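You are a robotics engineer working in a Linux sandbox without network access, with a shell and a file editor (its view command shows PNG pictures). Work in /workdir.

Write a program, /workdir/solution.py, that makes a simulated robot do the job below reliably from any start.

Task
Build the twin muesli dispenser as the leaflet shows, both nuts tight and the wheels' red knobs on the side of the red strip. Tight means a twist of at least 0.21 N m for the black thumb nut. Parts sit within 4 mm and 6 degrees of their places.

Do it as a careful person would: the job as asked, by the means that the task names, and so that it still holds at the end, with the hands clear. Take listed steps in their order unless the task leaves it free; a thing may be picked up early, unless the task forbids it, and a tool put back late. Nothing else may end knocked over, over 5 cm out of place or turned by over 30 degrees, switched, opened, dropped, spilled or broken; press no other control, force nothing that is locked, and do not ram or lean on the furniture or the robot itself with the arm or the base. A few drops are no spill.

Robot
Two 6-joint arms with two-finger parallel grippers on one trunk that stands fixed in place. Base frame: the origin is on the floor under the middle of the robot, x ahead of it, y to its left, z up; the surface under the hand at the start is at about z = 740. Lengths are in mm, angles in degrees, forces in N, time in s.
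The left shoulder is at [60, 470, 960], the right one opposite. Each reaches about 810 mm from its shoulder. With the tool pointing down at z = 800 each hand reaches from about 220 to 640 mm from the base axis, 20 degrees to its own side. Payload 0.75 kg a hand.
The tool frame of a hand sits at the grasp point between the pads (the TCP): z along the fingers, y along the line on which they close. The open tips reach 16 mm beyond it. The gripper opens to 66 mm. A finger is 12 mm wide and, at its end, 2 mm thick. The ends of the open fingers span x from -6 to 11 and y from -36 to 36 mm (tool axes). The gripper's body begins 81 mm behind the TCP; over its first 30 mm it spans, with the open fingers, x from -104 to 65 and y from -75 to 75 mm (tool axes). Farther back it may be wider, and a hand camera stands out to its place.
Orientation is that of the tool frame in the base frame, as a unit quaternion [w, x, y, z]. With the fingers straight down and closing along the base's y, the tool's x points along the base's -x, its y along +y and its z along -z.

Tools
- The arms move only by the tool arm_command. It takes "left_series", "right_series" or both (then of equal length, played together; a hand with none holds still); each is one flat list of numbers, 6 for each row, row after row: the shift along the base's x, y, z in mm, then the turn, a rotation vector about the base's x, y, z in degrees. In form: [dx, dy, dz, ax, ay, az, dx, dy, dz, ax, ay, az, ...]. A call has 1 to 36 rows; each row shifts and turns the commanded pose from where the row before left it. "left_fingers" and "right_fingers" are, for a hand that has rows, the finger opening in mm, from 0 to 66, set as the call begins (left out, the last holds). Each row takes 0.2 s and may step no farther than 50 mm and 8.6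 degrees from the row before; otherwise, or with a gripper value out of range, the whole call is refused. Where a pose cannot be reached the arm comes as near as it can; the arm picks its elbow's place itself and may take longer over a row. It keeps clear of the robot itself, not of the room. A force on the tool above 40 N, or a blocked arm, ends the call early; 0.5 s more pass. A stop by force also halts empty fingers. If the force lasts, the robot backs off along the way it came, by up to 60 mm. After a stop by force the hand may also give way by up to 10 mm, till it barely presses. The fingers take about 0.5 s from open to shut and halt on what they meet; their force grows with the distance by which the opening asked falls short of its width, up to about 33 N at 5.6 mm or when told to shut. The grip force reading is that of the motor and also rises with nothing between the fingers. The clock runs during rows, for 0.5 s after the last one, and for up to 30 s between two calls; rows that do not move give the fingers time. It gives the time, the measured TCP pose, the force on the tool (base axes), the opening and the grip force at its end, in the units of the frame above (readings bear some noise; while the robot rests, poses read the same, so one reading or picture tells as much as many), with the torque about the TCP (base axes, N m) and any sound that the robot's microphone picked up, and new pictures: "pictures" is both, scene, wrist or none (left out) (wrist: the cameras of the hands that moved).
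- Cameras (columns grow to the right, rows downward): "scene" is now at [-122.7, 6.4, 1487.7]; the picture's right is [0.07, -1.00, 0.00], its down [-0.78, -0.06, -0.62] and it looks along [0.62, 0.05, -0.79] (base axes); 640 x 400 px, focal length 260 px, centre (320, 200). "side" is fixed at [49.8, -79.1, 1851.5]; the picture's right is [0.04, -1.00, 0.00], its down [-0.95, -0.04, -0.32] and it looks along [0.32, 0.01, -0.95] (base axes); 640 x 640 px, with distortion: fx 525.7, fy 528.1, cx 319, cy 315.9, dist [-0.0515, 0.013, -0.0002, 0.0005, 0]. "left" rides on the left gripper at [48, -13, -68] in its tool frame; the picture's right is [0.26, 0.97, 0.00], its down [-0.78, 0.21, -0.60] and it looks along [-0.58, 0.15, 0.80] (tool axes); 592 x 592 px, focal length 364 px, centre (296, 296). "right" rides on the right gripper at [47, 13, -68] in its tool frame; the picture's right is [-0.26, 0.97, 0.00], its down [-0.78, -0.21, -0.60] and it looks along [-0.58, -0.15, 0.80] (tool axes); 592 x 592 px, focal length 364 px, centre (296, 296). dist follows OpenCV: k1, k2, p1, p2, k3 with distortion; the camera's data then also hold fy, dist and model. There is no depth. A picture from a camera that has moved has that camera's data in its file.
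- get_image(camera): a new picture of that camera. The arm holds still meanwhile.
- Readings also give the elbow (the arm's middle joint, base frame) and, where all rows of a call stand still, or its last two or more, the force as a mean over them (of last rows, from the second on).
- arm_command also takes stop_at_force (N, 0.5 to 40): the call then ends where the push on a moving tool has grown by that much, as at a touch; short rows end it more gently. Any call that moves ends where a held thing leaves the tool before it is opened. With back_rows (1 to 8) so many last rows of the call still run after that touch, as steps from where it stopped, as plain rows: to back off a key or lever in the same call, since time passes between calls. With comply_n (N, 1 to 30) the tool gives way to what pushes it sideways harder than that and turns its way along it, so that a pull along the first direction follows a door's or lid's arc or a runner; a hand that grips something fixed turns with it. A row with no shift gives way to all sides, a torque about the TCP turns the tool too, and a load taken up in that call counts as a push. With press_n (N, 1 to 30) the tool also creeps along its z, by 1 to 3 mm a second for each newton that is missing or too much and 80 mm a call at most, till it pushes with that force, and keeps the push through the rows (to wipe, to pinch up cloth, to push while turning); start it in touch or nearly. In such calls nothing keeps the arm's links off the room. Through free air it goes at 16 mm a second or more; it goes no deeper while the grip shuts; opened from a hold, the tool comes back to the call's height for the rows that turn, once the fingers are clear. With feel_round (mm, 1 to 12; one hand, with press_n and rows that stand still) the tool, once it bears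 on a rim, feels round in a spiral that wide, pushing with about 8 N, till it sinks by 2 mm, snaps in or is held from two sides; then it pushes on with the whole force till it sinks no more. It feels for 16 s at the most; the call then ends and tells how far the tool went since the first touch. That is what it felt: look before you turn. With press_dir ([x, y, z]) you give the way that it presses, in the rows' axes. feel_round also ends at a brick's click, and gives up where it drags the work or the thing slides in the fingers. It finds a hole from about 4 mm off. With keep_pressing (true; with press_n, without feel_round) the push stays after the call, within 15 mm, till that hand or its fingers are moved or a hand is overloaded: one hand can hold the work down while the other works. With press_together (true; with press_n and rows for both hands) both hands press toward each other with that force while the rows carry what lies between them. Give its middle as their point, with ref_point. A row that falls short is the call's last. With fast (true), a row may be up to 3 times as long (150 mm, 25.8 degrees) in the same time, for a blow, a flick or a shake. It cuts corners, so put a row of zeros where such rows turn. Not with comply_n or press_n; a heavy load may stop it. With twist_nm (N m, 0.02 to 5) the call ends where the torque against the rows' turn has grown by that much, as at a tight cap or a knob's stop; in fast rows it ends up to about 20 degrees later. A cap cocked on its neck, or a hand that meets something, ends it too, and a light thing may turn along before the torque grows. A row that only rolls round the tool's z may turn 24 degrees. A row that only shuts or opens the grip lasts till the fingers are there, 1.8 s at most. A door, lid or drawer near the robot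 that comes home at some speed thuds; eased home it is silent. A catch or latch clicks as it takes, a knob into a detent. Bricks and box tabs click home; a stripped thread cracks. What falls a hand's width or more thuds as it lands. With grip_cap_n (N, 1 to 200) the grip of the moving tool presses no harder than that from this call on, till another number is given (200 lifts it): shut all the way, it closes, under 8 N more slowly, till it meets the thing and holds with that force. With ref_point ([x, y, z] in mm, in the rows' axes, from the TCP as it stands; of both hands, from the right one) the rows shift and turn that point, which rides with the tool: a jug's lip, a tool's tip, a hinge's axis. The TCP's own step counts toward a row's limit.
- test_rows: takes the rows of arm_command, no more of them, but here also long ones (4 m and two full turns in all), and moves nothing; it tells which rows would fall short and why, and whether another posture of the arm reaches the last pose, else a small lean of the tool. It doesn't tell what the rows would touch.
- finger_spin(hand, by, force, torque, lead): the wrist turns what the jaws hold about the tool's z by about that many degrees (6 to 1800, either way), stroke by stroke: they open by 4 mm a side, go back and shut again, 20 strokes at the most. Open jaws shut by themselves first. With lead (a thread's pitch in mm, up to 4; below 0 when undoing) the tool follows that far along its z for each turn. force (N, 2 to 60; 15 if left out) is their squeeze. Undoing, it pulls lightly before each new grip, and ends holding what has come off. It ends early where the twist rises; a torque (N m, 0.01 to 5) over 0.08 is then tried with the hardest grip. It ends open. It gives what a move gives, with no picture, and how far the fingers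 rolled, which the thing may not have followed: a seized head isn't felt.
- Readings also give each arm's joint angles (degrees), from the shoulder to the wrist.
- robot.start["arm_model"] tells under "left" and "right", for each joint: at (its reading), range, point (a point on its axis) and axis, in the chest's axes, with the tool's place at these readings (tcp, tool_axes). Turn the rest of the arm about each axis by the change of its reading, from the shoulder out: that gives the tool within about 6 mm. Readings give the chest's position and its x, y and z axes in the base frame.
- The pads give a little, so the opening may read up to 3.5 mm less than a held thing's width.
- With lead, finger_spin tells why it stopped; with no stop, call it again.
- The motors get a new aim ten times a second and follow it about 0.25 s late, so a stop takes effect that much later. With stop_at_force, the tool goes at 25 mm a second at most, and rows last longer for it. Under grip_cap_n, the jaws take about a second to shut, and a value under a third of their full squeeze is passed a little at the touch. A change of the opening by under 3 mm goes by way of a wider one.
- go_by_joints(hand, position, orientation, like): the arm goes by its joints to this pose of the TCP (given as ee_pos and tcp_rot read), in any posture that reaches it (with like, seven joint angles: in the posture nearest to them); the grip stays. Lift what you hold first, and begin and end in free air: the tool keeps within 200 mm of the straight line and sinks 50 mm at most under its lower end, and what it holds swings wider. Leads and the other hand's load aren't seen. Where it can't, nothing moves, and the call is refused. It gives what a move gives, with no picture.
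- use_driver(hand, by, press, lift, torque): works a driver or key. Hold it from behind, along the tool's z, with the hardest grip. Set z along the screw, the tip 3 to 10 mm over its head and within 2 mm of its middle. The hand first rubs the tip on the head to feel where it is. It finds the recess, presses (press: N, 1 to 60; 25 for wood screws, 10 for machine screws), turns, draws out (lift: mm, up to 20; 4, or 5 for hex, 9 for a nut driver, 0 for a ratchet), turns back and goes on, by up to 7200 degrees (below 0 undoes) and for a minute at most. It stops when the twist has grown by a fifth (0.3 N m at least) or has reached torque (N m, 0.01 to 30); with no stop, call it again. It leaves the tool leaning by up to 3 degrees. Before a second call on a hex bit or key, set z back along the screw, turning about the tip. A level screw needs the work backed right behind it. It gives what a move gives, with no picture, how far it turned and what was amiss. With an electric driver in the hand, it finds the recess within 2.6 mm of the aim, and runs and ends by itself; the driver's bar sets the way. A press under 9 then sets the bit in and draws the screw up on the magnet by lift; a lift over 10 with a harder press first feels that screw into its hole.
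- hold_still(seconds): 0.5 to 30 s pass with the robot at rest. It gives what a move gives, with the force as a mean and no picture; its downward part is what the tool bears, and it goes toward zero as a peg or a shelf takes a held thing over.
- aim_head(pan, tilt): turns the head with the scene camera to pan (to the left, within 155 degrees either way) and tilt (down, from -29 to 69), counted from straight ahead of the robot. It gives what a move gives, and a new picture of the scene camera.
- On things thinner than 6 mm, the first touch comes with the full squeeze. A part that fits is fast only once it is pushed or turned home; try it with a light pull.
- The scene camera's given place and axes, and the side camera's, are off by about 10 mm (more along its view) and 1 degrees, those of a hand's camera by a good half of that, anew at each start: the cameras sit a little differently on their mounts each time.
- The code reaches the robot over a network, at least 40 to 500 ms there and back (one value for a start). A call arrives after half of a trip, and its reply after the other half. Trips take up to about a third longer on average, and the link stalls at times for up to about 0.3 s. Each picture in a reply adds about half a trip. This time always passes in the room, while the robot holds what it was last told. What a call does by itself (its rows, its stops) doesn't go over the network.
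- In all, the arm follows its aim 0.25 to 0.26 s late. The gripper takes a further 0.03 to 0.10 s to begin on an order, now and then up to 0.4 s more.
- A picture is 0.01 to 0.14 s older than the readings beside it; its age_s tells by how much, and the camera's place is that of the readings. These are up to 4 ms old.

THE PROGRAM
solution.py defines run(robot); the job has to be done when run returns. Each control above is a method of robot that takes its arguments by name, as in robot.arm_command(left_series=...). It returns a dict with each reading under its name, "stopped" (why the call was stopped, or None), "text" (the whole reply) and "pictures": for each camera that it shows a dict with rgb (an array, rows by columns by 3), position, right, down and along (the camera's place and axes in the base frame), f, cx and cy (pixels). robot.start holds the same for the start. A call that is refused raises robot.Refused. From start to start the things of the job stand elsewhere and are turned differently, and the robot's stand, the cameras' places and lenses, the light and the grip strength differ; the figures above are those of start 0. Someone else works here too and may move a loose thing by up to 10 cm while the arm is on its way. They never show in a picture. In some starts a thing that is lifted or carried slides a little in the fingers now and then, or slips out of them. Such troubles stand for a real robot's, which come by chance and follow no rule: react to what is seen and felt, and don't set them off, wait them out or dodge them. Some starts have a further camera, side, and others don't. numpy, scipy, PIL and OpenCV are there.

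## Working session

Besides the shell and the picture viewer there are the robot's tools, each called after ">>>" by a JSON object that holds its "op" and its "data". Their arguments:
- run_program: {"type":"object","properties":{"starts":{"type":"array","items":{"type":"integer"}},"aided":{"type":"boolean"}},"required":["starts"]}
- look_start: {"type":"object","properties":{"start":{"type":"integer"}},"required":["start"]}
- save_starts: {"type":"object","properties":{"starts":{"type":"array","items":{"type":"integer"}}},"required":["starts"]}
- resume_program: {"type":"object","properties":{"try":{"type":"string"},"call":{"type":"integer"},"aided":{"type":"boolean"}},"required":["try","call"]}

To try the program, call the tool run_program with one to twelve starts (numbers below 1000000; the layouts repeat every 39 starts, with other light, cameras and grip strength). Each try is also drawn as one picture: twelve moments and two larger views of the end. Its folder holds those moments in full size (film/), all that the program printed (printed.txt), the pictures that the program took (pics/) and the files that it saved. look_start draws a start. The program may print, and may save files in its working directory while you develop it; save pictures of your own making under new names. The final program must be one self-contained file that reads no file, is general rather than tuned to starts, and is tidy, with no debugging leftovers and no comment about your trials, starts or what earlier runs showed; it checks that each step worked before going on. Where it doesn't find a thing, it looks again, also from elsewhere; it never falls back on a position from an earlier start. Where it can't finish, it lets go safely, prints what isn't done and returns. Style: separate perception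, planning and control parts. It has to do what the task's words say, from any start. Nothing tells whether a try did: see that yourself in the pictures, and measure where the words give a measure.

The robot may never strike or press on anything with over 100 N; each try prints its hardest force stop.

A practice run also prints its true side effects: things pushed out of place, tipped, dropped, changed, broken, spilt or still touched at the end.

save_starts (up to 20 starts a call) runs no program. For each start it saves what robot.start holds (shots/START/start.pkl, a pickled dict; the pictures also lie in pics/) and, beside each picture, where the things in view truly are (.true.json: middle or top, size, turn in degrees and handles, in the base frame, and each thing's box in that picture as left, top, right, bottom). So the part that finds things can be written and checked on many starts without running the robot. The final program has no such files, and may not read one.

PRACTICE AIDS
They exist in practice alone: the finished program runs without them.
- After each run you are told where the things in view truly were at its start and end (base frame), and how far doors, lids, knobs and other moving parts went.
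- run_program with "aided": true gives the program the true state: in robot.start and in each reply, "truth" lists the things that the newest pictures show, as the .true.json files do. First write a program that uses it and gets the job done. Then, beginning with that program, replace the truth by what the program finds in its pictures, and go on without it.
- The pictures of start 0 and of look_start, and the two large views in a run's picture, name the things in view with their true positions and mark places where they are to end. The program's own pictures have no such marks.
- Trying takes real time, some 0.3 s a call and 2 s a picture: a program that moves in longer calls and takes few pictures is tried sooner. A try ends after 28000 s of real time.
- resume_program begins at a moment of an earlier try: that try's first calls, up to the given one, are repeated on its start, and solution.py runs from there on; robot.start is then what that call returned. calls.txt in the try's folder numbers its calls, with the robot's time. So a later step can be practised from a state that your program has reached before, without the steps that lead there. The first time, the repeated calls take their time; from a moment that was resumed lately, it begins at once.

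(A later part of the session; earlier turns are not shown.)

```bash
cd /workdir; cat src/60_arm.py src/65_skills.py
```

```text
# ---------------------------------------------------------------------------
# Control: driving the soft joints onto their aims
# ---------------------------------------------------------------------------

class Setback(Exception):
    """Something did not go as planned."""


class Servo:
    """Learns how far each joint rests from its command: by a sag, by friction and by a wander that fades."""

    SAG = np.array([0.0, 0.18, 0.15, 0.45, 0.14, 0.0])
    FRICTION = np.array([0.11, 0.12, 0.48, 0.10, 0.14, 0.10])
    LOADED_FRICTION = np.array([0.0, 0.11, 0.0, 0.0, 0.0, 0.0])
    WANDER = np.array([0.13, 0.17, 0.28, 0.17, 0.22, 0.22])

    def __init__(self, linkage):
        self.linkage = linkage
        self.learned = np.zeros((6, 3))
        self.covariance = np.array([np.diag([0.15, 0.05, wander]) ** 2 for wander in self.WANDER])

    def lag(self, joints, ways=0):
        loads = self.linkage.loads(joints)
        sag, friction, wander = self.learned.T
        friction = np.maximum(self.FRICTION + self.LOADED_FRICTION * np.abs(loads) + friction, 0.02)
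        return self.SAG * loads + sag + wander - ways * friction

    def commands(self, start, postures):
        """The joint commands that lead through the postures, and the way that each joint moves last."""
        self.age(np.linalg.norm(np.diff([start, *postures], axis=0), axis=1).sum())
        commands, ways, reached = [], np.zeros(6), start
        for joints in postures:
            moving = np.abs(joints - reached) > 0.04
            ways, reached = np.where(moving, np.sign(joints - reached), ways), np.where(moving, joints, reached)
            commands.append(joints - self.lag(joints, ways))
        return commands, ways

    def age(self, travel):
        """With each motion the wander is partly drawn anew, and the sag changes a little."""
        kept = 0.25 + 0.35 * math.exp(-travel / 15)
        self.learned[:, 2] *= kept
        self.covariance *= np.outer([1, 1, kept], [1, 1, kept])
        self.covariance[:, 2, 2] += (1 - kept ** 2) * self.WANDER ** 2
        self.loosen(0.005 + 0.007 * math.sqrt(travel))

    def loosen(self, sag):
        self.covariance[:, 0, 0] += sag ** 2

    def learn(self, errors, ways):
        for k in np.nonzero(ways)[0]:
            slopes = np.array([1.0, -ways[k], 1.0])
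            shared = self.covariance[k] @ slopes
            gain = shared / (slopes @ shared + 0.08 ** 2)
            self.learned[k] += gain * np.clip(errors[k], -0.8, 0.8)
            self.covariance[k] -= np.outer(gain, shared)


class Arm:
    """Moves one hand. Its aims are true poses, as the world's belief has them."""

    def __init__(self, robot, world, hand):
        self.robot, self.world, self.hand, self.linkage = robot, world, hand, hand.linkage
        self.servo = Servo(hand.linkage)
        self.reply = robot.start
        self.picture = self.grip = None
        self.assume_command()

    def call(self, control, **arguments):
        """Uses one of the robot's controls and takes in its readings."""
        try:
            self.reply = getattr(self.robot, control)(**arguments)
        except self.robot.Refused as refusal:
            raise Setback(f"the robot refused a call ({refusal})") from None
        self.world.read(self.reply)
        self.picture = (self.reply.get("pictures") or {}).get(self.hand.name)

    def assume_command(self):
        """After a motion of the robot's own, the command is only known to lie near the readings."""
        self.command = self.linkage.tool(self.hand.joints - self.servo.lag(self.hand.joints))
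        self.exact = False

    def synchronise(self):
        """In free air, sets the command anew by an absolute move to where the hand is."""
        if not self.exact:
            self.assume_command()
            quaternion = np.roll(Rotation.from_matrix(self.command[:3, :3]).as_quat(), 1)
            like = np.insert(self.hand.joints * self.linkage.senses, 2, 0.0)
            self.call("go_by_joints", hand=self.hand.name, position=self.command[:3, 3].tolist(),
                      orientation=quaternion.tolist(), like=like.tolist())
            self.exact = True

    def play(self, poses, opening=None, picture=False, **options):
        """Commands one pose for each row. Gives the reason if the robot stopped early."""
        name, poses = self.hand.name, subdivided([self.command] + poses, 48.0, 8.4)
        if opening is not None:
            options[f"{name}_fingers"] = opening
        for first in range(0, len(poses), 36):
            path = [self.command] + poses[first:first + 36]
            rows = np.concatenate([step_between(a, b) for a, b in zip(path, path[1:])]).round(5)
            pictures = "wrist" if picture and first + 36 >= len(poses) else "none"
            self.call("arm_command", **{f"{name}_series": rows.tolist()}, pictures=pictures, **options)
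            self.command = path[-1]
            if self.reply["stopped"]:
                self.assume_command()
                return self.reply["stopped"]
        return None

    def paced(self, waypoints, pace):
        """Postures along the waypoints, so many mm a row at most, easing in and out."""
        path = [self.hand.joints]
        for joints in waypoints:
            path += list(np.linspace(path[-1], joints, math.ceil(np.abs(joints - path[-1]).max() / 3) + 2)[1:])
        tools = [self.linkage.tool(joints) for joints in path]
        steps = np.array([step_between(a, b) for a, b in zip(tools, tools[1:])])
        turning = np.maximum(np.linalg.norm(steps[:, 3:], axis=1), np.abs(np.diff(path, axis=0)).max(1))
        rows = np.maximum(np.linalg.norm(steps[:, :3], axis=1) / pace, turning / min(7.0, pace / 3))
        marks = np.r_[0, np.cumsum(rows + 1e-9)]
        for count in itertools.count(1):
            speeds = np.minimum(np.arange(1, count + 1), np.arange(count, 0, -1)) * max(0.34, 5 / pace)
            covered = np.cumsum(np.minimum(speeds, 1))
            if covered[-1] >= marks[-1]:
                reached = covered / covered[-1] * marks[-1]
                return list(np.transpose([np.interp(reached, marks, column) for column in np.transpose(path)]))

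    def follow(self, waypoints, pace, opening=None, picture=False, free=True):
        """Moves through postures. In free air it learns from where it ends, and leaves the joints at ease."""
        aim = waypoints[-1]
        commands, ways = self.servo.commands(self.hand.joints, self.paced(waypoints, pace))
        commands += commands[-1:] * 2 + [aim - self.servo.lag(aim)]
        stopped = self.play([self.linkage.tool(joints) for joints in commands], opening, picture)
        if stopped:
            raise Setback(f"the {self.hand.name} arm was stopped ({stopped})")
        if self.grip and not self.holds():
            raise Setback(f"the {self.hand.name} hand has lost its load")
        if free:
            if np.linalg.norm(step_between(self.hand.tool(aim), self.hand.placement())[:3]) > 18:
                self.assume_command()
                raise Setback(f"the {self.hand.name} arm fell short of its aim")
            self.servo.learn(self.hand.joints - aim, ways)

    def postures(self, tools):
        """Postures along straight lines through some tool poses."""
        postures = [self.hand.joints_for(tool) for tool in subdivided([self.hand.placement()] + tools, 6.0, 6.0)]
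        if min(map(self.linkage.room, postures)) < min(-7, self.linkage.room(self.hand.joints) - 1):
            raise Setback(f"the {self.hand.name} arm cannot reach its aim")
        return postures

    def line(self, tool, pace, picture=True, free=True):
        self.follow(self.postures([tool]), pace, None, picture, free)

    def arc(self, axis, angle):
        """Tool poses along a turn about a frame's z axis."""
        tool = inverse(axis) @ self.hand.placement()
        return [axis @ spun(2, part) @ tool for part in np.linspace(0, angle, math.ceil(abs(angle) / 8) + 1)[1:]]

    def screw(self, axis, angle, **options):
        """Turns clockwise down a thread from where the hand is. Tells whether the twist stopped it."""
        tool = inverse(axis) @ self.hand.placement()
        postures = [self.hand.joints_for(axis @ pose(-THREAD_PITCH * part / 360 * UP, about(2, -part)) @ tool)
                    for part in np.linspace(0, angle, math.ceil(angle / 7) + 1)[1:]]
        commands = self.servo.commands(self.hand.joints, postures)[0]
        stopped = self.play([self.linkage.tool(joints) for joints in commands], **options)
        if stopped:
            self.command = self.linkage.tool(self.hand.joints)
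        return bool(stopped)

    def twist(self):
        """The torque against a clockwise turn, as the wrist's last motor feels it."""
        return -np.array(self.reply[f"{self.hand.name}_ft_torque"]) @ self.linkage.tool(self.hand.joints)[:3, 2]

    def set_fingers(self, opening, picture=False):
        self.play([self.command] * 4, opening, picture)

    def shut(self, grip):
        self.grip = grip
        self.set_fingers(0, picture=True)
        if not self.holds():
            raise Setback(f"the {self.hand.name} hand did not close on its part")

    def holds(self):
        return max(self.grip.width - 5.5, 0.8) < self.hand.opening < self.grip.width + 3

    def let_go(self):
        opening, self.grip = self.grip.opening, None
        self.set_fingers(opening)

    def look(self, *focus):
        """Measures things in the newest picture of this hand. Gives those seen."""
        if self.picture is None:
            self.play([self.command], picture=True)
        picture, self.picture = self.picture, None
        return self.world.look(self.hand, picture, focus)


# ---------------------------------------------------------------------------
# Control: gripping, inserting and tightening, guided by the hand's camera
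# ---------------------------------------------------------------------------

TIGHT = 0.33


def close_in(arm, thing, grip, distances=(HOVER / 2, 0, 0, 0), tolerance=1.3):
    """Brings the open fingers round a thing."""
    misses = 0
    for distance in distances:
        arm.line(backed(thing.placement() @ grip.tool, distance), 8)
        misses = 0 if thing in arm.look(thing) else misses + 1
        if not thing.sure or misses > 1:
            raise Setback(f"the {thing.kind.name} is no longer where it was")
        if distance == 0 and pad_error(arm.hand, thing, grip) < tolerance:
            break


def pad_error(hand, thing, grip):
    return np.linalg.norm(carry(thing.placement() @ grip.tool, PAD) - carry(hand.placement(), PAD))


def pick(arm, thing, grip):
    close_in(arm, thing, grip)
    arm.shut(grip)
    thing.support = 0.0
    thing.attach(arm.hand)
    thing.loosen((0.7, 0.7, 0.7, 1.5, 2.0, 1.5), pose(PAD))
    arm.servo.loosen(0.1)
    arm.line(lifted(arm.hand.placement(), LIFT), 8)
    if thing not in arm.look():
        raise Setback(f"the {thing.kind.name} is not seen in the hand")


class Insertion:
    """Lowers a hand's load to its goal."""

    def __init__(self, arm, goal, turn):
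        self.arm, self.goal, self.turn = arm, goal, goal.turns[turn]
        self.thing, self.drop = arm.world.load(arm.hand), arm.grip.drop if goal.step else 0.0
        self.bottom = self.drop or -2.5

    def target(self):
        return self.goal.placement() @ self.turn

    def aim(self, height):
        """The tool's pose at which the load is so high over its goal."""
        return lifted(self.target(), height) @ inverse(self.thing.local)

    def height(self):
        return self.thing.placement()[2, 3] - self.target()[2, 3]

    def gaps(self):
        """The ways from their places to the load's guiding points."""
        return carry(self.thing.placement(), self.goal.step.guides) - carry(self.target(), self.goal.step.guides)

    def look(self):
        self.arm.look(self.goal.support, self.arm.world.base)

    def hover(self, gate):
        for gap in 7.0, 5.0, 5.0, 4.5:
            self.arm.line(self.aim(gate + gap), 5, free=gate >= self.goal.entry())
            self.look()
            misfit = np.linalg.norm(self.gaps()[:, :2], axis=1).max()
            if misfit < 0.7 + 0.3 * self.goal.step.play and self.height() < gate + 9:
                break

    def press(self, height, pace, by_way_of=()):
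        self.arm.follow(self.arm.postures([*by_way_of, self.aim(height)]), pace, picture=True, free=False)
        self.arm.world.jostle(1.0 if by_way_of else 0.3)
        self.look()

    def enter(self, gate):
        """Passes a height at which the load may catch. If it does, lifts it and comes down again in circles."""
        for attempt in range(8):
            radius = min(0.8 * attempt, 2.4)
            self.hover(gate)
            circles = [shifted(self.aim(gate + 2 - 6 * share), about(2, 1200 * share + 100 * attempt)[0] * radius)
                       for share in np.linspace(0, 1, 25 if attempt else 0)]
            self.press(max(gate - 7, self.bottom), max(radius, 1) if attempt else 2.5, circles)
            if self.gaps()[:, 2].max() < max(gate - 3, self.drop + 2):
                return
        raise Setback(f"the {self.thing.kind.name} does not go in")

    def insert(self):
        for gate in self.goal.step.gates:
            self.enter(gate)
        for attempt in itertools.count():
            if self.height() <= self.drop + 1.2:
                return
            if attempt > 5:
                raise Setback(f"the {self.thing.kind.name} does not go home")
            if attempt % 2 and self.gaps()[:, 2].max() > self.drop + 3:
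                self.enter(self.gaps()[:, 2].max())
            else:
                self.press(self.bottom - 0.7 * attempt, 6)

    def set_down(self):
        self.arm.line(self.aim(5), 6)
        self.look()
        for depth in 1.5, 3.0, 4.5:
            self.press(-depth, 3)
            if self.height() < 1.0:
                break

    def run(self):
        """Sets the load in or down, lets go and backs off."""
        arm, thing, step = self.arm, self.thing, self.goal.step
        if step:
            self.insert()
        else:
            self.set_down()
        arm.let_go()
        thing.attach(arm.world.base if step else None)
        thing.local[2, 3] -= self.drop
        if thing.kind is WHEEL:
            thing.loosen((0.7, 1.0, 1.0, 1, 12, 1), thing.local)
        else:
            thing.relabel(inverse(self.turn))
            thing.loosen((0.7, 0.7, 1.0, 1, 1, 1))
        arm.servo.loosen(0.1)
        arm.line(backed(arm.hand.placement(), HOVER), 10)
        return thing in arm.look(thing)


class Tightening:
    """Runs a nut down its rod, stroke by stroke, till it is tight."""

    def __init__(self, arm, nut, stroke):
        self.arm, self.nut, self.stroke = arm, nut, stroke
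        self.twists, self.resisted = [0.0] * 12, False

    def height(self):
        return self.nut.local[2, 3] - NUT_SEAT

    def yaw(self):
        return heading(self.arm.hand.seen_from(self.nut)[0][:, 1])

    def tight(self):
        return np.mean(self.twists[-3:]) > TIGHT or np.mean(self.twists[-12:]) > 0.8 * TIGHT

    def look(self):
        self.arm.world.jostle(0.4)
        self.arm.look(self.nut)

    def turn(self, room):
        """Turns the nut briskly while it is far from its seat, else by a few degrees. Gives how far it went."""
        free, before, axis = 360 * (self.height() - 0.45) / THREAD_PITCH, self.yaw(), self.nut.placement()
        if free > 20 and not self.resisted:
            self.resisted = self.arm.screw(axis, min(free, room, 250), picture=True, twist_nm=TIGHT)
        else:
            self.arm.screw(axis, 4 if self.twists[-1] > 0.15 else 10)
        self.twists.append(self.arm.twist())
        turned = (before - self.yaw() + 30) % 360 - 30
        self.nut.local[2, 3] = max(self.nut.local[2, 3] - THREAD_PITCH * turned / 360, NUT_SEAT)
        self.nut.loosen((0.02, 0.02, 0.02 + turned / 1500, 0.02, 0.02, 0))
        if self.arm.picture is not None:
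            self.look()
        return turned

    def make_stroke(self):
        turned = 0.0
        self.arm.shut(self.stroke.grip)
        self.look()
        for _ in range(40):
            turned += self.turn(self.stroke.angle - turned)
            if self.tight() or turned > self.stroke.angle - 8 or not self.arm.holds():
                break
        self.arm.let_go()
        return turned

    def run(self):
        arm, nut, grip = self.arm, self.nut, self.stroke.grip
        close_in(arm, nut, grip)
        for _ in range(math.ceil(360 * (self.height() / THREAD_PITCH + 1.5) / (self.stroke.angle - 8))):
            turned = self.make_stroke()
            if self.tight():
                break
            path = arm.arc(nut.placement(), turned)[:-1] + [nut.placement() @ grip.tool]
            arm.follow(arm.postures(path), 21, picture=True)
            self.look()
            if pad_error(arm.hand, nut, grip) > 2.2:
                close_in(arm, nut, grip, (0, 0, 0), 2.2)
        arm.line(backed(arm.hand.placement(), HOVER / 2), 8)
        self.look()
        if not self.tight() or self.height() > 1.5:
            raise Setback("the nut does not get tight")
```

```bash
cd /workdir; cat src/70_job.py; cat dev/hooks.py; cat dev/force.py dev/keys.py tmp/few.py dev/mk.sh dev/resume.sh
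```

```text
# ---------------------------------------------------------------------------
# The job
# ---------------------------------------------------------------------------

PATIENCE = 8
SWEEP = [np.array([x, y, TABLE]) for x, y in ((480, 400), (330, 380), (300, 130), (560, 130), (560, -130),
                                             (300, -130), (330, -380), (480, -400), (620, -430), (620, 430))]


class Job:
    def __init__(self, robot):
        self.robot = robot
        self.world = World(robot.start)
        self.agenda, self.planner = Agenda(self.world), Planner(self.world)
        self.arms = {hand: Arm(robot, self.world, hand) for hand in self.world.hands}
        self.setbacks, self.settled = collections.Counter(), set()

    def run(self):
        while max(self.setbacks.values(), default=0) < PATIENCE:
            try:
                self.clear_hands()
                self.find_parts()
                self.assemble()
                break
            except Setback as setback:
                print(f"Setback: {setback}.")
                self.setbacks[len(self.agenda.undone())] += 1
        self.finish()

    def assemble(self):
        self.prepare()
        for place in self.agenda.undone():
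            if not place.filled():
                self.install(place)
            if not place.done():
                self.fasten(place)

    def finish(self):
        try:
            self.clear_hands()
        except Setback as setback:
            print(f"Setback: {setback}.")
        undone = self.agenda.undone()
        print("Not done: " + ", ".join(map(str, undone)) + "." if undone else "The dispenser is built.")

    # Moving about

    def travel(self, arm, joints, opening=None, picture=False):
        hand = arm.hand
        route = self.planner.route(hand, joints, hand.opening if opening is None else max(opening, hand.opening))
        if route is None:
            raise Setback(f"there is no free way for the {hand.name} arm")
        arm.synchronise()
        arm.follow(route, 30 if arm.grip else 40, opening, picture)

    def withdraw(self, arm):
        """Gets a hand clear of things: with a load upwards, else backwards."""
        for _ in range(6):
            if self.planner.gap(arm.hand) >= (3 if arm.grip else 11):
                break
            arm.line((lifted if arm.grip else backed)(arm.hand.placement(), 25), 8, picture=False)

    def park(self, arm):
        joints = arm.linkage.joints(pose(arm.linkage.shoulder * (0, 1.06, 0) + (330, 0, 1080), DOWN))
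        if np.abs(joints - arm.hand.joints).max() > 4:
            self.travel(arm, joints, 66)

    def engage(self, hand):
        """The arm of this hand, with the other one out of its way."""
        for other, arm in self.arms.items():
            if other is not hand:
                self.park(arm)
        return self.arms[hand]

    def clear_hands(self):
        """Leaves both hands empty and parked."""
        for hand, arm in self.arms.items():
            load = self.world.load(hand)
            if load and arm.holds():
                self.withdraw(arm)
                stop = self.planner.aside(hand, arm.grip)
                if stop is None:
                    raise Setback(f"there is no place to put the {load.kind.name} down")
                self.deliver(arm, *stop)
            elif load:
                load.lose()
            if arm.grip:
                arm.let_go()
            self.withdraw(arm)
        for arm in self.arms.values():
            self.park(arm)

    # Finding the parts

    def glimpse(self):
        try:
            reply = self.robot.aim_head(pan=0, tilt=48)
        except self.robot.Refused as refusal:
            raise Setback(f"the head does not turn ({refusal})") from None
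        self.world.read(reply)
        self.world.glimpse(reply["pictures"]["scene"])

    def inspect(self, spot, tried, hands=None, focus=()):
        """Looks at a spot with a hand's camera, from a direction not yet tried. Gives the things seen."""
        options = [(*self.planner.viewpoint(hand, spot, tried), hand) for hand in hands or self.world.hands]
        _, joints, direction, hand = min(options, key=lambda option: option[0])
        tried.append(UP if joints is None else direction)
        if joints is None:
            return set()
        arm = self.engage(hand)
        self.travel(arm, joints, 66, picture=True)
        return arm.look(*focus)

    def find_parts(self):
        """Looks with the head, then with the hands: at the base, at each unsure thing, and all over the mat."""
        world, tried = self.world, collections.defaultdict(list)
        if world.unsure():
            self.glimpse()
        if not world.base.located:
            raise Setback("the base is not in sight")
        world.jostle(2)
        for hand in world.hands:
            towards = unit((hand.linkage.shoulder - world.base.centre()) * (1, 1, 0))
            self.inspect(world.base.placement()[:3, 3] + 60 * towards, [], [hand])
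        sweep = list(SWEEP)
        while missing := [thing for thing in world.unsure() if thing.kind is not LEAFLET]:
            leads = [thing for thing in missing if (thing.located or thing.lost) and len(tried[thing]) < 3]
            if leads:
                thing = min(leads, key=lambda thing: thing.centre()[1])
                self.inspect(np.r_[thing.centre()[:2], TABLE + 20], tried[thing])
            elif sweep:
                self.inspect(sweep.pop(), [])
            else:
                break
        world.extent += [thing.centre() for thing in world.things if thing.located]

    # Fitting the parts

    def prepare(self):
        """Moves parts that would later be hard to fit, or that are in the way, to better places on the table."""
        while move := self.planner.preparation(self.agenda, self.settled):
            self.bring(*move)
            self.settled.add(move[0])

    def install(self, place):
        thing, goal = self.agenda.part_for(place), self.agenda.goal(place)
        if thing is None:
            raise Setback(f"no loose {place.step.kind.name} is in sight")
        target = self.planner.site(thing, goal)
        if not transfer(self.planner.site(thing), target):
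            stop = self.planner.relay(thing, target)
            if stop:
                self.bring(thing, stop)
        self.agenda.fill(place, thing)
        self.bring(thing, goal)

    def bring(self, thing, goal):
        arm, plan = self.approach(thing, goal)
        pick(arm, thing, plan.grip)
        self.withdraw(arm)
        self.deliver(arm, goal, plan.turn)

    def approach(self, thing, goal):
        """Goes to hover over a part, and plans anew if it is not where it was thought to be."""
        for _ in range(4):
            plan = transfer(self.planner.site(thing), self.planner.site(thing, goal))
            if plan is None:
                self.settled.clear()
                raise Setback(f"there is no way to take the {thing.kind.name} to its place")
            thing.relabel(thing.kind.twins[plan.twin])
            arm, tool = self.engage(plan.hand), thing.placement() @ plan.grip.tool
            self.travel(arm, arm.hand.joints_for(backed(tool, HOVER)), plan.grip.opening, picture=True)
            if thing not in arm.look(thing):
                thing.lose()
                raise Setback(f"the {thing.kind.name} is not where it was")
            change = step_between(tool, thing.placement() @ plan.grip.tool)
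            if np.linalg.norm(change[:3]) < 8 and np.linalg.norm(change[3:]) < 6:
                return arm, plan
        raise Setback(f"the {thing.kind.name} does not stay in its place")

    def deliver(self, arm, goal, turn):
        """Carries the load to its goal, leaves it there and checks that it sits."""
        thing = self.world.load(arm.hand)
        for _ in range(2):
            slip = step_between(pose(PAD), thing.local @ arm.grip.tool @ pose(PAD))
            if np.abs(slip).max() > 5:
                arm.grip = replace(arm.grip, tool=inverse(thing.local))
                cost, turn = self.planner.best_turn(arm.hand, arm.grip, goal)
                if cost == np.inf:
                    raise Setback(f"the {thing.kind.name} has slid too far in the fingers")
            insertion = Insertion(arm, goal, turn)
            tool = insertion.aim(goal.entry() + ABOVE)
            if np.abs(step_between(arm.hand.placement(), tool)).max() > 10:
                self.travel(arm, arm.hand.joints_for(tool), picture=True)
                insertion.look()
        if not insertion.run() and thing not in self.inspect(thing.centre(), [], focus=[thing]):
            thing.lose()
            raise Setback(f"the {thing.kind.name} is not where it was put")
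        self.confirm(thing, goal)

    def confirm(self, thing, goal):
        """Checks that a part sits at its goal; from then on, that helps to tell where it is."""
        wanted = min((goal.placement() @ turn for turn in goal.turns),
                     key=lambda wanted: np.abs(wanted - thing.placement())[:3, :3].sum())
        if thing.parent:
            wanted = inverse(thing.parent.placement()) @ wanted
        error = step_between(wanted, thing.local)
        spreads = np.array(goal.step.spreads() if goal.step else (30, 30, 0.2, 0.2, 0.2, 30))
        if np.any(np.abs(error) > spreads + (1.8, 1.8, 1.8, 3, 3, 3)):
            thing.attach(None)
            raise Setback(f"the {thing.kind.name} does not sit right")
        thing.settle(wanted, spreads)

    def fasten(self, place):
        nut = place.part
        nut.reset(pose((place.offset, 0, nut.local[2, 3])), (0.2, 0.2, 1.0, 0.1, 0.1, 0), self.world.base)
        stroke = self.planner.stroke(nut)
        if stroke is None:
            raise Setback("there is no way to turn the nut")
        arm, hover = self.engage(stroke.hand), backed(nut.placement() @ stroke.grip.tool, HOVER / 2)
        self.travel(arm, arm.hand.joints_for(hover), stroke.grip.opening, picture=True)
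        if nut not in arm.look(nut):
            nut.lose()
            raise Setback("the nut is not on its rod")
        Tightening(arm, nut, stroke).run()
        place.tight = True


def run(robot):
    Job(robot).run()


# ===== development hooks =====
import pickle, time, traceback, builtins, os, re, io, zlib, base64
np.set_printoptions(linewidth=200, suppress=True, precision=1)
_F = None; _TRUTH = {}
_S = dict(t=0, n=0, truth=[], k=0)
def log(*a):
    builtins.print('[%d %.0fs]' % (_S['n'], _S['t']), *a, file=_F, flush=True)
def print(*a):
    log('PRINT', *a); builtins.print('[%d]' % _S['n'], *a)
_NAMES = {'dispenser base': BASE, 'wooden yoke': YOKE, 'portion cup': CUP, 'black pillar': PILLAR, 'wheel chamber': CHAMBER, 'paddle wheel': WHEEL, 'clear hopper': HOPPER, 'hopper lid': LID, 'black thumb nut': NUT}
class Proxy:
    def __init__(s, robot): s._r = robot; s.start = robot.start; s.Refused = robot.Refused
    def __getattr__(s, name):
        f = getattr(s._r, name)
        def g(**kw):
            _S['n'] += 1
            if _S['t'] > _S['limit']: raise Overtime()
            try: r = f(**kw)
            except Exception as e:
                log('REFUSED', name, e); raise
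            _S['t'] = r.get('time', _S['t']); _S['r'] = r
            if r.get('pictures') and 'truth' in r: _S['truth'] = r['truth']; _TRUTH[_S['n']] = r['truth']
            extra = [l for l in r['text'].split('\n') if not re.match(r'(left_|right_|time:|chest|head pan|truth|(left|right) joints allow)', l) and l.strip()]
            if extra or r.get('stopped'): log('TEXT', name, ' / '.join(extra)[:400], '| stopped:', r.get('stopped'))
            if any('heard' in l for l in extra): builtins.print('[%d]' % _S['n'], [l for l in extra if 'heard' in l])
            return r
        return g
def _ids():
    ids = {('kind', k.name): k for k in KINDS}; ids.update({('shape', k.name): k.shape for k in KINDS})
    ids.update({('step', i): s for i, s in enumerate(STEPS)})
    ids.update({('class', n): c for n, c in globals().items() if isinstance(c, type) and c.__module__ == Kind.__module__})
    return ids
def _dump(job):
    ids = {id(v): k for k, v in _ids().items()}; ids[id(job.robot)] = ('robot',)
    for a in job.arms.values(): ids[id(a.reply)] = ('reply',)
    for a in job.arms.values():
        if a.picture is not None: ids[id(a.picture)] = ('none',)
    class P(pickle.Pickler):
        def persistent_id(s, o): return ids.get(id(o))
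    b = io.BytesIO(); P(b).dump(job); open('state%03d.bin' % _S['n'], 'wb').write(zlib.compress(b.getvalue()))
def _load(data, robot):
    ids = _ids(); ids.update({('robot',): robot, ('reply',): robot and robot.start, ('none',): None})
    class U(pickle.Unpickler):
        def persistent_load(s, k): return ids[k]
    return U(io.BytesIO(zlib.decompress(data))).load()
def _overlay(W, hand, picture, things, name):
    view = W.view(picture, hand.camera); im = picture['rgb'][..., ::-1].copy()
    for t in things:
        T = t.seen_from(hand.camera)[0]; o = Outline(view, t.shape, T, W.around(t, hand.camera))
        if len(o) < 3: continue
        o.search(T, 3); w = o.misfit(T, 1.2)[1] / o.weights
        for p, k in zip(view.project(carry(T, o.points)), w): cv2.circle(im, tuple(np.rint(p * 4).astype(int)), 3, (0, 255, 0) if k > .3 else (0, 0, 255), -1, cv2.LINE_AA, 2)
    cv2.imwrite(name, im, [cv2.IMWRITE_JPEG_QUALITY, 85])
_correct = Belief.correct
def correct(self, node, camera, s):
    if isinstance(node, Thing) and s.edges: _S.setdefault('c', []).append('%s%s %.2f/%d/%.0f' % ('*' if node.held() else '', node.kind.name[:3], s.support, s.edges, s.surprise))
    return _correct(self, node, camera, s)
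Belief.correct = correct
_wider = World.sight_wider
def sight_wider(self, view, camera, thing, sighting, *a):
    r = _wider(self, view, camera, thing, sighting, *a)
    if r is not sighting: _S.setdefault('c', []).append('WIDE(%.2f)' % (sighting.support if sighting else 0))
    return r
World.sight_wider = sight_wider
_look = World.look
def look(self, hand, picture, *a, **kw):
    _S['c'] = []; t0 = time.process_time(); seen = _look(self, hand, picture, *a, **kw); load = self.load(hand); txt = ''
    if load:
        g = _S.get('goal')
        if g is not None and np.linalg.norm((g() - load.placement())[:2, 3]) < 15: txt += ' off%s' % step_between(g(), load.placement())
        if _S.get('grip') is not None: txt += ' inhand%s' % step_between(pose(PAD), load.local @ _S['grip'].tool @ pose(PAD))
    elif _S.get('thing') is not None and _S.get('grip') is not None:
        th = _S['thing']
        if th.parent is None or th.kind is NUT: txt += ' togo%s' % step_between(hand.placement() @ pose(PAD), th.placement() @ _S['grip'].tool @ pose(PAD))
        if th.kind is NUT and th.parent is self.base: txt += ' h %.2f base %s' % (th.local[2, 3] - NUT_SEAT, np.r_[self.base.local[:2, 3], heading(self.base.local[:, 0])])
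    log(' look', hand.name[0], ' '.join(_S['c']), txt, 'F%s' % np.array(_S['r'][hand.name + '_wrist_force']).round(), 'op', hand.opening, 'unsure %s' % [t.kind.name for t in self.unsure()] if self.unsure() else '', '%.1fs' % (time.process_time() - t0))
    _overlay(self, hand, picture, set(seen) | ({load} if load else set()) | {t for t in (a[0] if a else ()) if t is not None and t.located}, 'o%03d.jpg' % _S['n'])
    return seen
World.look = look
_glimpse = World.glimpse
def glimpse(self, picture):
    un = self.unsure(); _glimpse(self, picture)
    log('GLIMPSE', ['%s %s %.0f' % (t.kind.name, t.centre().round(), lean(t.local)) if t.located else t.kind.name + ' NONE' for t in un])
    if len(un) < 6: log('  TRUE', [(t['name'], t['centre'], t['yaw'], t['tilt']) for t in _S['truth'] if _NAMES.get(t['name']) in [u.kind for u in un]])
World.glimpse = glimpse
_pick = pick
def pick(arm, thing, grip):
    _S.update(thing=thing, grip=grip, goal=None); T = grip.tool
    log('PICK', thing.kind.name, arm.hand.name, thing.centre(), 'lean %.0f' % lean(thing.placement()), 'tilt %.0f' % (180 - lean(thing.placement() @ T)), 'drop', grip.drop, 'q', arm.hand.joints)
    return _pick(arm, thing, grip)
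_init = Insertion.__init__
def init(self, arm, goal, turn):
    _init(self, arm, goal, turn); _S.update(goal=self.target)
Insertion.__init__ = init
_press = Insertion.press
def press(self, height, pace, by_way_of=()):
    _press(self, height, pace, by_way_of); log('  PRESS', self.thing.kind.name, 'to %.1f %s -> h %.1f' % (height, 'circles' if by_way_of else '', self.height()), self.gaps()[:, 2] if self.goal.step else '')
Insertion.press = press
_confirm = Job.confirm
def confirm(self, thing, goal):
    log('PLACED', thing.kind.name, 'table' if goal.step is None else '', step_between(goal.placement(), thing.placement())); _S.update(thing=None, goal=None)
    return _confirm(self, thing, goal)
Job.confirm = confirm
_tighten = Tightening.run
def tighten(self):
    arm, nut, stroke = self.arm, self.nut, self.stroke
    _S.update(thing=nut, grip=stroke.grip, goal=None); log('TIGHTEN', arm.hand.name, 'tilt %.0f' % (180 - lean(stroke.grip.tool)), 'angle', stroke.angle, 'q', arm.hand.joints)
    _tighten(self); _S.update(thing=None); builtins.print('[%d] twists' % _S['n'], ' '.join('%.2f' % t for t in self.twists[-4:]))
Tightening.run = tighten
_screw = Arm.screw
def screw(self, axis, angle, **kw):
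    q = self.hand.joints
    if _S.get('yaws') and self.twist() > 0.1: kw['picture'] = True
    r = _screw(self, axis, angle, **kw)
    yaw = [t['yaw'] for t in _S['truth'] if 'nut' in t['name'] and np.linalg.norm(np.array(t['centre']) - axis[:3, 3]) < 50] if kw.get('picture') else ''
    log('  SCREW %.0f -> roll %.1f twist %.2f' % (angle, self.hand.joints[5] - q[5], self.twist()), 'op', self.hand.opening, yaw)
    return r
Arm.screw = screw
_print = print
def print(m):
    if m.startswith('Not done'): m = m[:60] + '...'
    if _S.get('last') != m: _print(m[:110])
    _S['last'] = m
class Overtime(BaseException): pass
_S['limit'] = 2100
def _dumping(name):
    f = getattr(Job, name)
    def g(self, *a):
        log('STATE', name, *map(str, a)); _dump(self); return f(self, *a)
    setattr(Job, name, g)
for _n in 'install', 'fasten', 'clear_hands': _dumping(_n)
_prep = Planner.preparation
def preparation(self, agenda, settled):
    t0 = time.process_time(); r = _prep(self, agenda, settled)
    log('PREPARE', r and (r[0].kind.name, r[0].centre(), r[1].local[:3, 3]), '%.0fs' % (time.process_time() - t0)); return r
Planner.preparation = preparation
_learn = Servo.learn
_SERVO = []
def learn(self, errors, ways):
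    _SERVO.append((_S['n'], self.linkage.senses[0], errors, ways, self.learned.copy())); return _learn(self, errors, ways)
Servo.learn = learn
_run = run
def run(robot):
    global _F
    _F = open('log.txt', 'w'); t0 = time.time()
    try: _run(Proxy(robot))
    except (Exception, Overtime) as e:
        log('EXC', traceback.format_exc()); builtins.print('EXC', repr(e))
    pickle.dump(_SERVO, open('servo.pkl', 'wb')); pickle.dump(_TRUTH, open('truth.pkl', 'wb'))
    builtins.print('calls', _S['n'], 'sim %.0f real %.0f cpu %.0f' % (_S['t'], time.time() - t0, time.process_time()))

# forced drops: FORCE maps a start's key to {(kind name, nth carry to the dispenser)}
_follow = Arm.follow
def follow(self, waypoints, pace, opening=None, picture=False, free=True):
    load = self.world.load(self.hand)
    if '_plan' not in _S:
        key = tuple(np.rint(self.robot.start['left_ee_pos']).astype(int).tolist())
        _S['_plan'] = dict(FORCE.get(KEYS.get(key), {})); _S['_carried'] = collections.Counter(); _S['_rng'] = np.random.default_rng([abs(k) for k in key] + [SEED])
    if load and self.grip and pace == 30:
        name = load.kind.name; _S['_carried'][name] += 1
        if _S['_carried'][name] in _S['_plan'].get(name, ()):
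            commands, ways = self.servo.commands(self.hand.joints, self.paced(waypoints, pace))
            poses = [self.linkage.tool(j) for j in commands]; k = max(1, int(_S['_rng'].uniform(0.0, 0.85) * len(poses)))
            self.play(poses[:k]); log('FORCED DROP', name, 'at row', k, 'of', len(poses), load.centre()); builtins.print('[%d] FORCED' % _S['n'], name, k, len(poses))
            self.play(poses[k:k + 3] or [self.command], opening=min(66, self.grip.width + 12)); self.play([self.command] * 3, opening=0)
            raise Setback('forced drop')
    return _follow(self, waypoints, pace, opening, picture, free)
Arm.follow = follow

KEYS = {(343, 82, 1032): 0, (281, 64, 1080): 1, (308, 174, 1093): 2, (279, 73, 1055): 3, (282, 63, 1061): 4, (338, 98, 1010): 5, (341, 90, 1010): 6, (271, 102, 1082): 7, (329, 128, 1010): 8, (268, 109, 1088): 9, (345, 72, 1010): 10, (268, 108, 1072): 11, (271, 102, 1084): 12, (276, 86, 1083): 13, (323, 144, 1012): 14, (321, 147, 1063): 15, (352, 15, 1009): 16, (327, 133, 1010): 17, (316, 158, 1070): 18, (341, 88, 1010): 19, (308, 174, 1118): 20, (414, 302, 1040): 21, (323, 142, 1055): 22, (344, 76, 1010): 23, (319, 152, 1054): 24, (324, 142, 1046): 25, (334, 112, 1010): 26, (338, 101, 1010): 27, (321, 148, 1011): 28}

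PATIENCE = 4; SEED = 1; _S['yaws'] = True
B = dict(chamber=[2], wheel=[2], hopper=[2], lid=[2]); C = dict(wheel=[2], hopper=[2], lid=[2]); D = dict(hopper=[1], lid=[1])
FORCE = {4: B, 7: B, 8: C, 16: C, 20: D, 23: D}
#!/bin/bash
# builds solution.py with development hooks (extra files given as arguments are appended)
cd /workdir && python dev/build.py && cat dev/lib.py dev/hooks.py "$@" > solution.py && python -c "import solution"
#!/bin/bash
# resume.sh RUN CALL [extra.py]: builds solution.py that goes on from the saved state
cd /workdir; python - "$1" "$2" > tmp/resume.py <<'PY'
import sys,base64
d=open('/workdir/runs/%s/state%03d.bin'%(sys.argv[1],int(sys.argv[2])),'rb').read()
print('\n_STATE = %r\ndef _job(robot):\n    _S["n"] = %s; _S["r"] = robot.start\n    return _load(base64.b64decode(_STATE), robot)\ndef _run(robot):\n    _job(robot).run()\n'%(base64.b64encode(d).decode(),sys.argv[2]))
PY
shift; shift; dev/mk.sh tmp/resume.py "$@"
```

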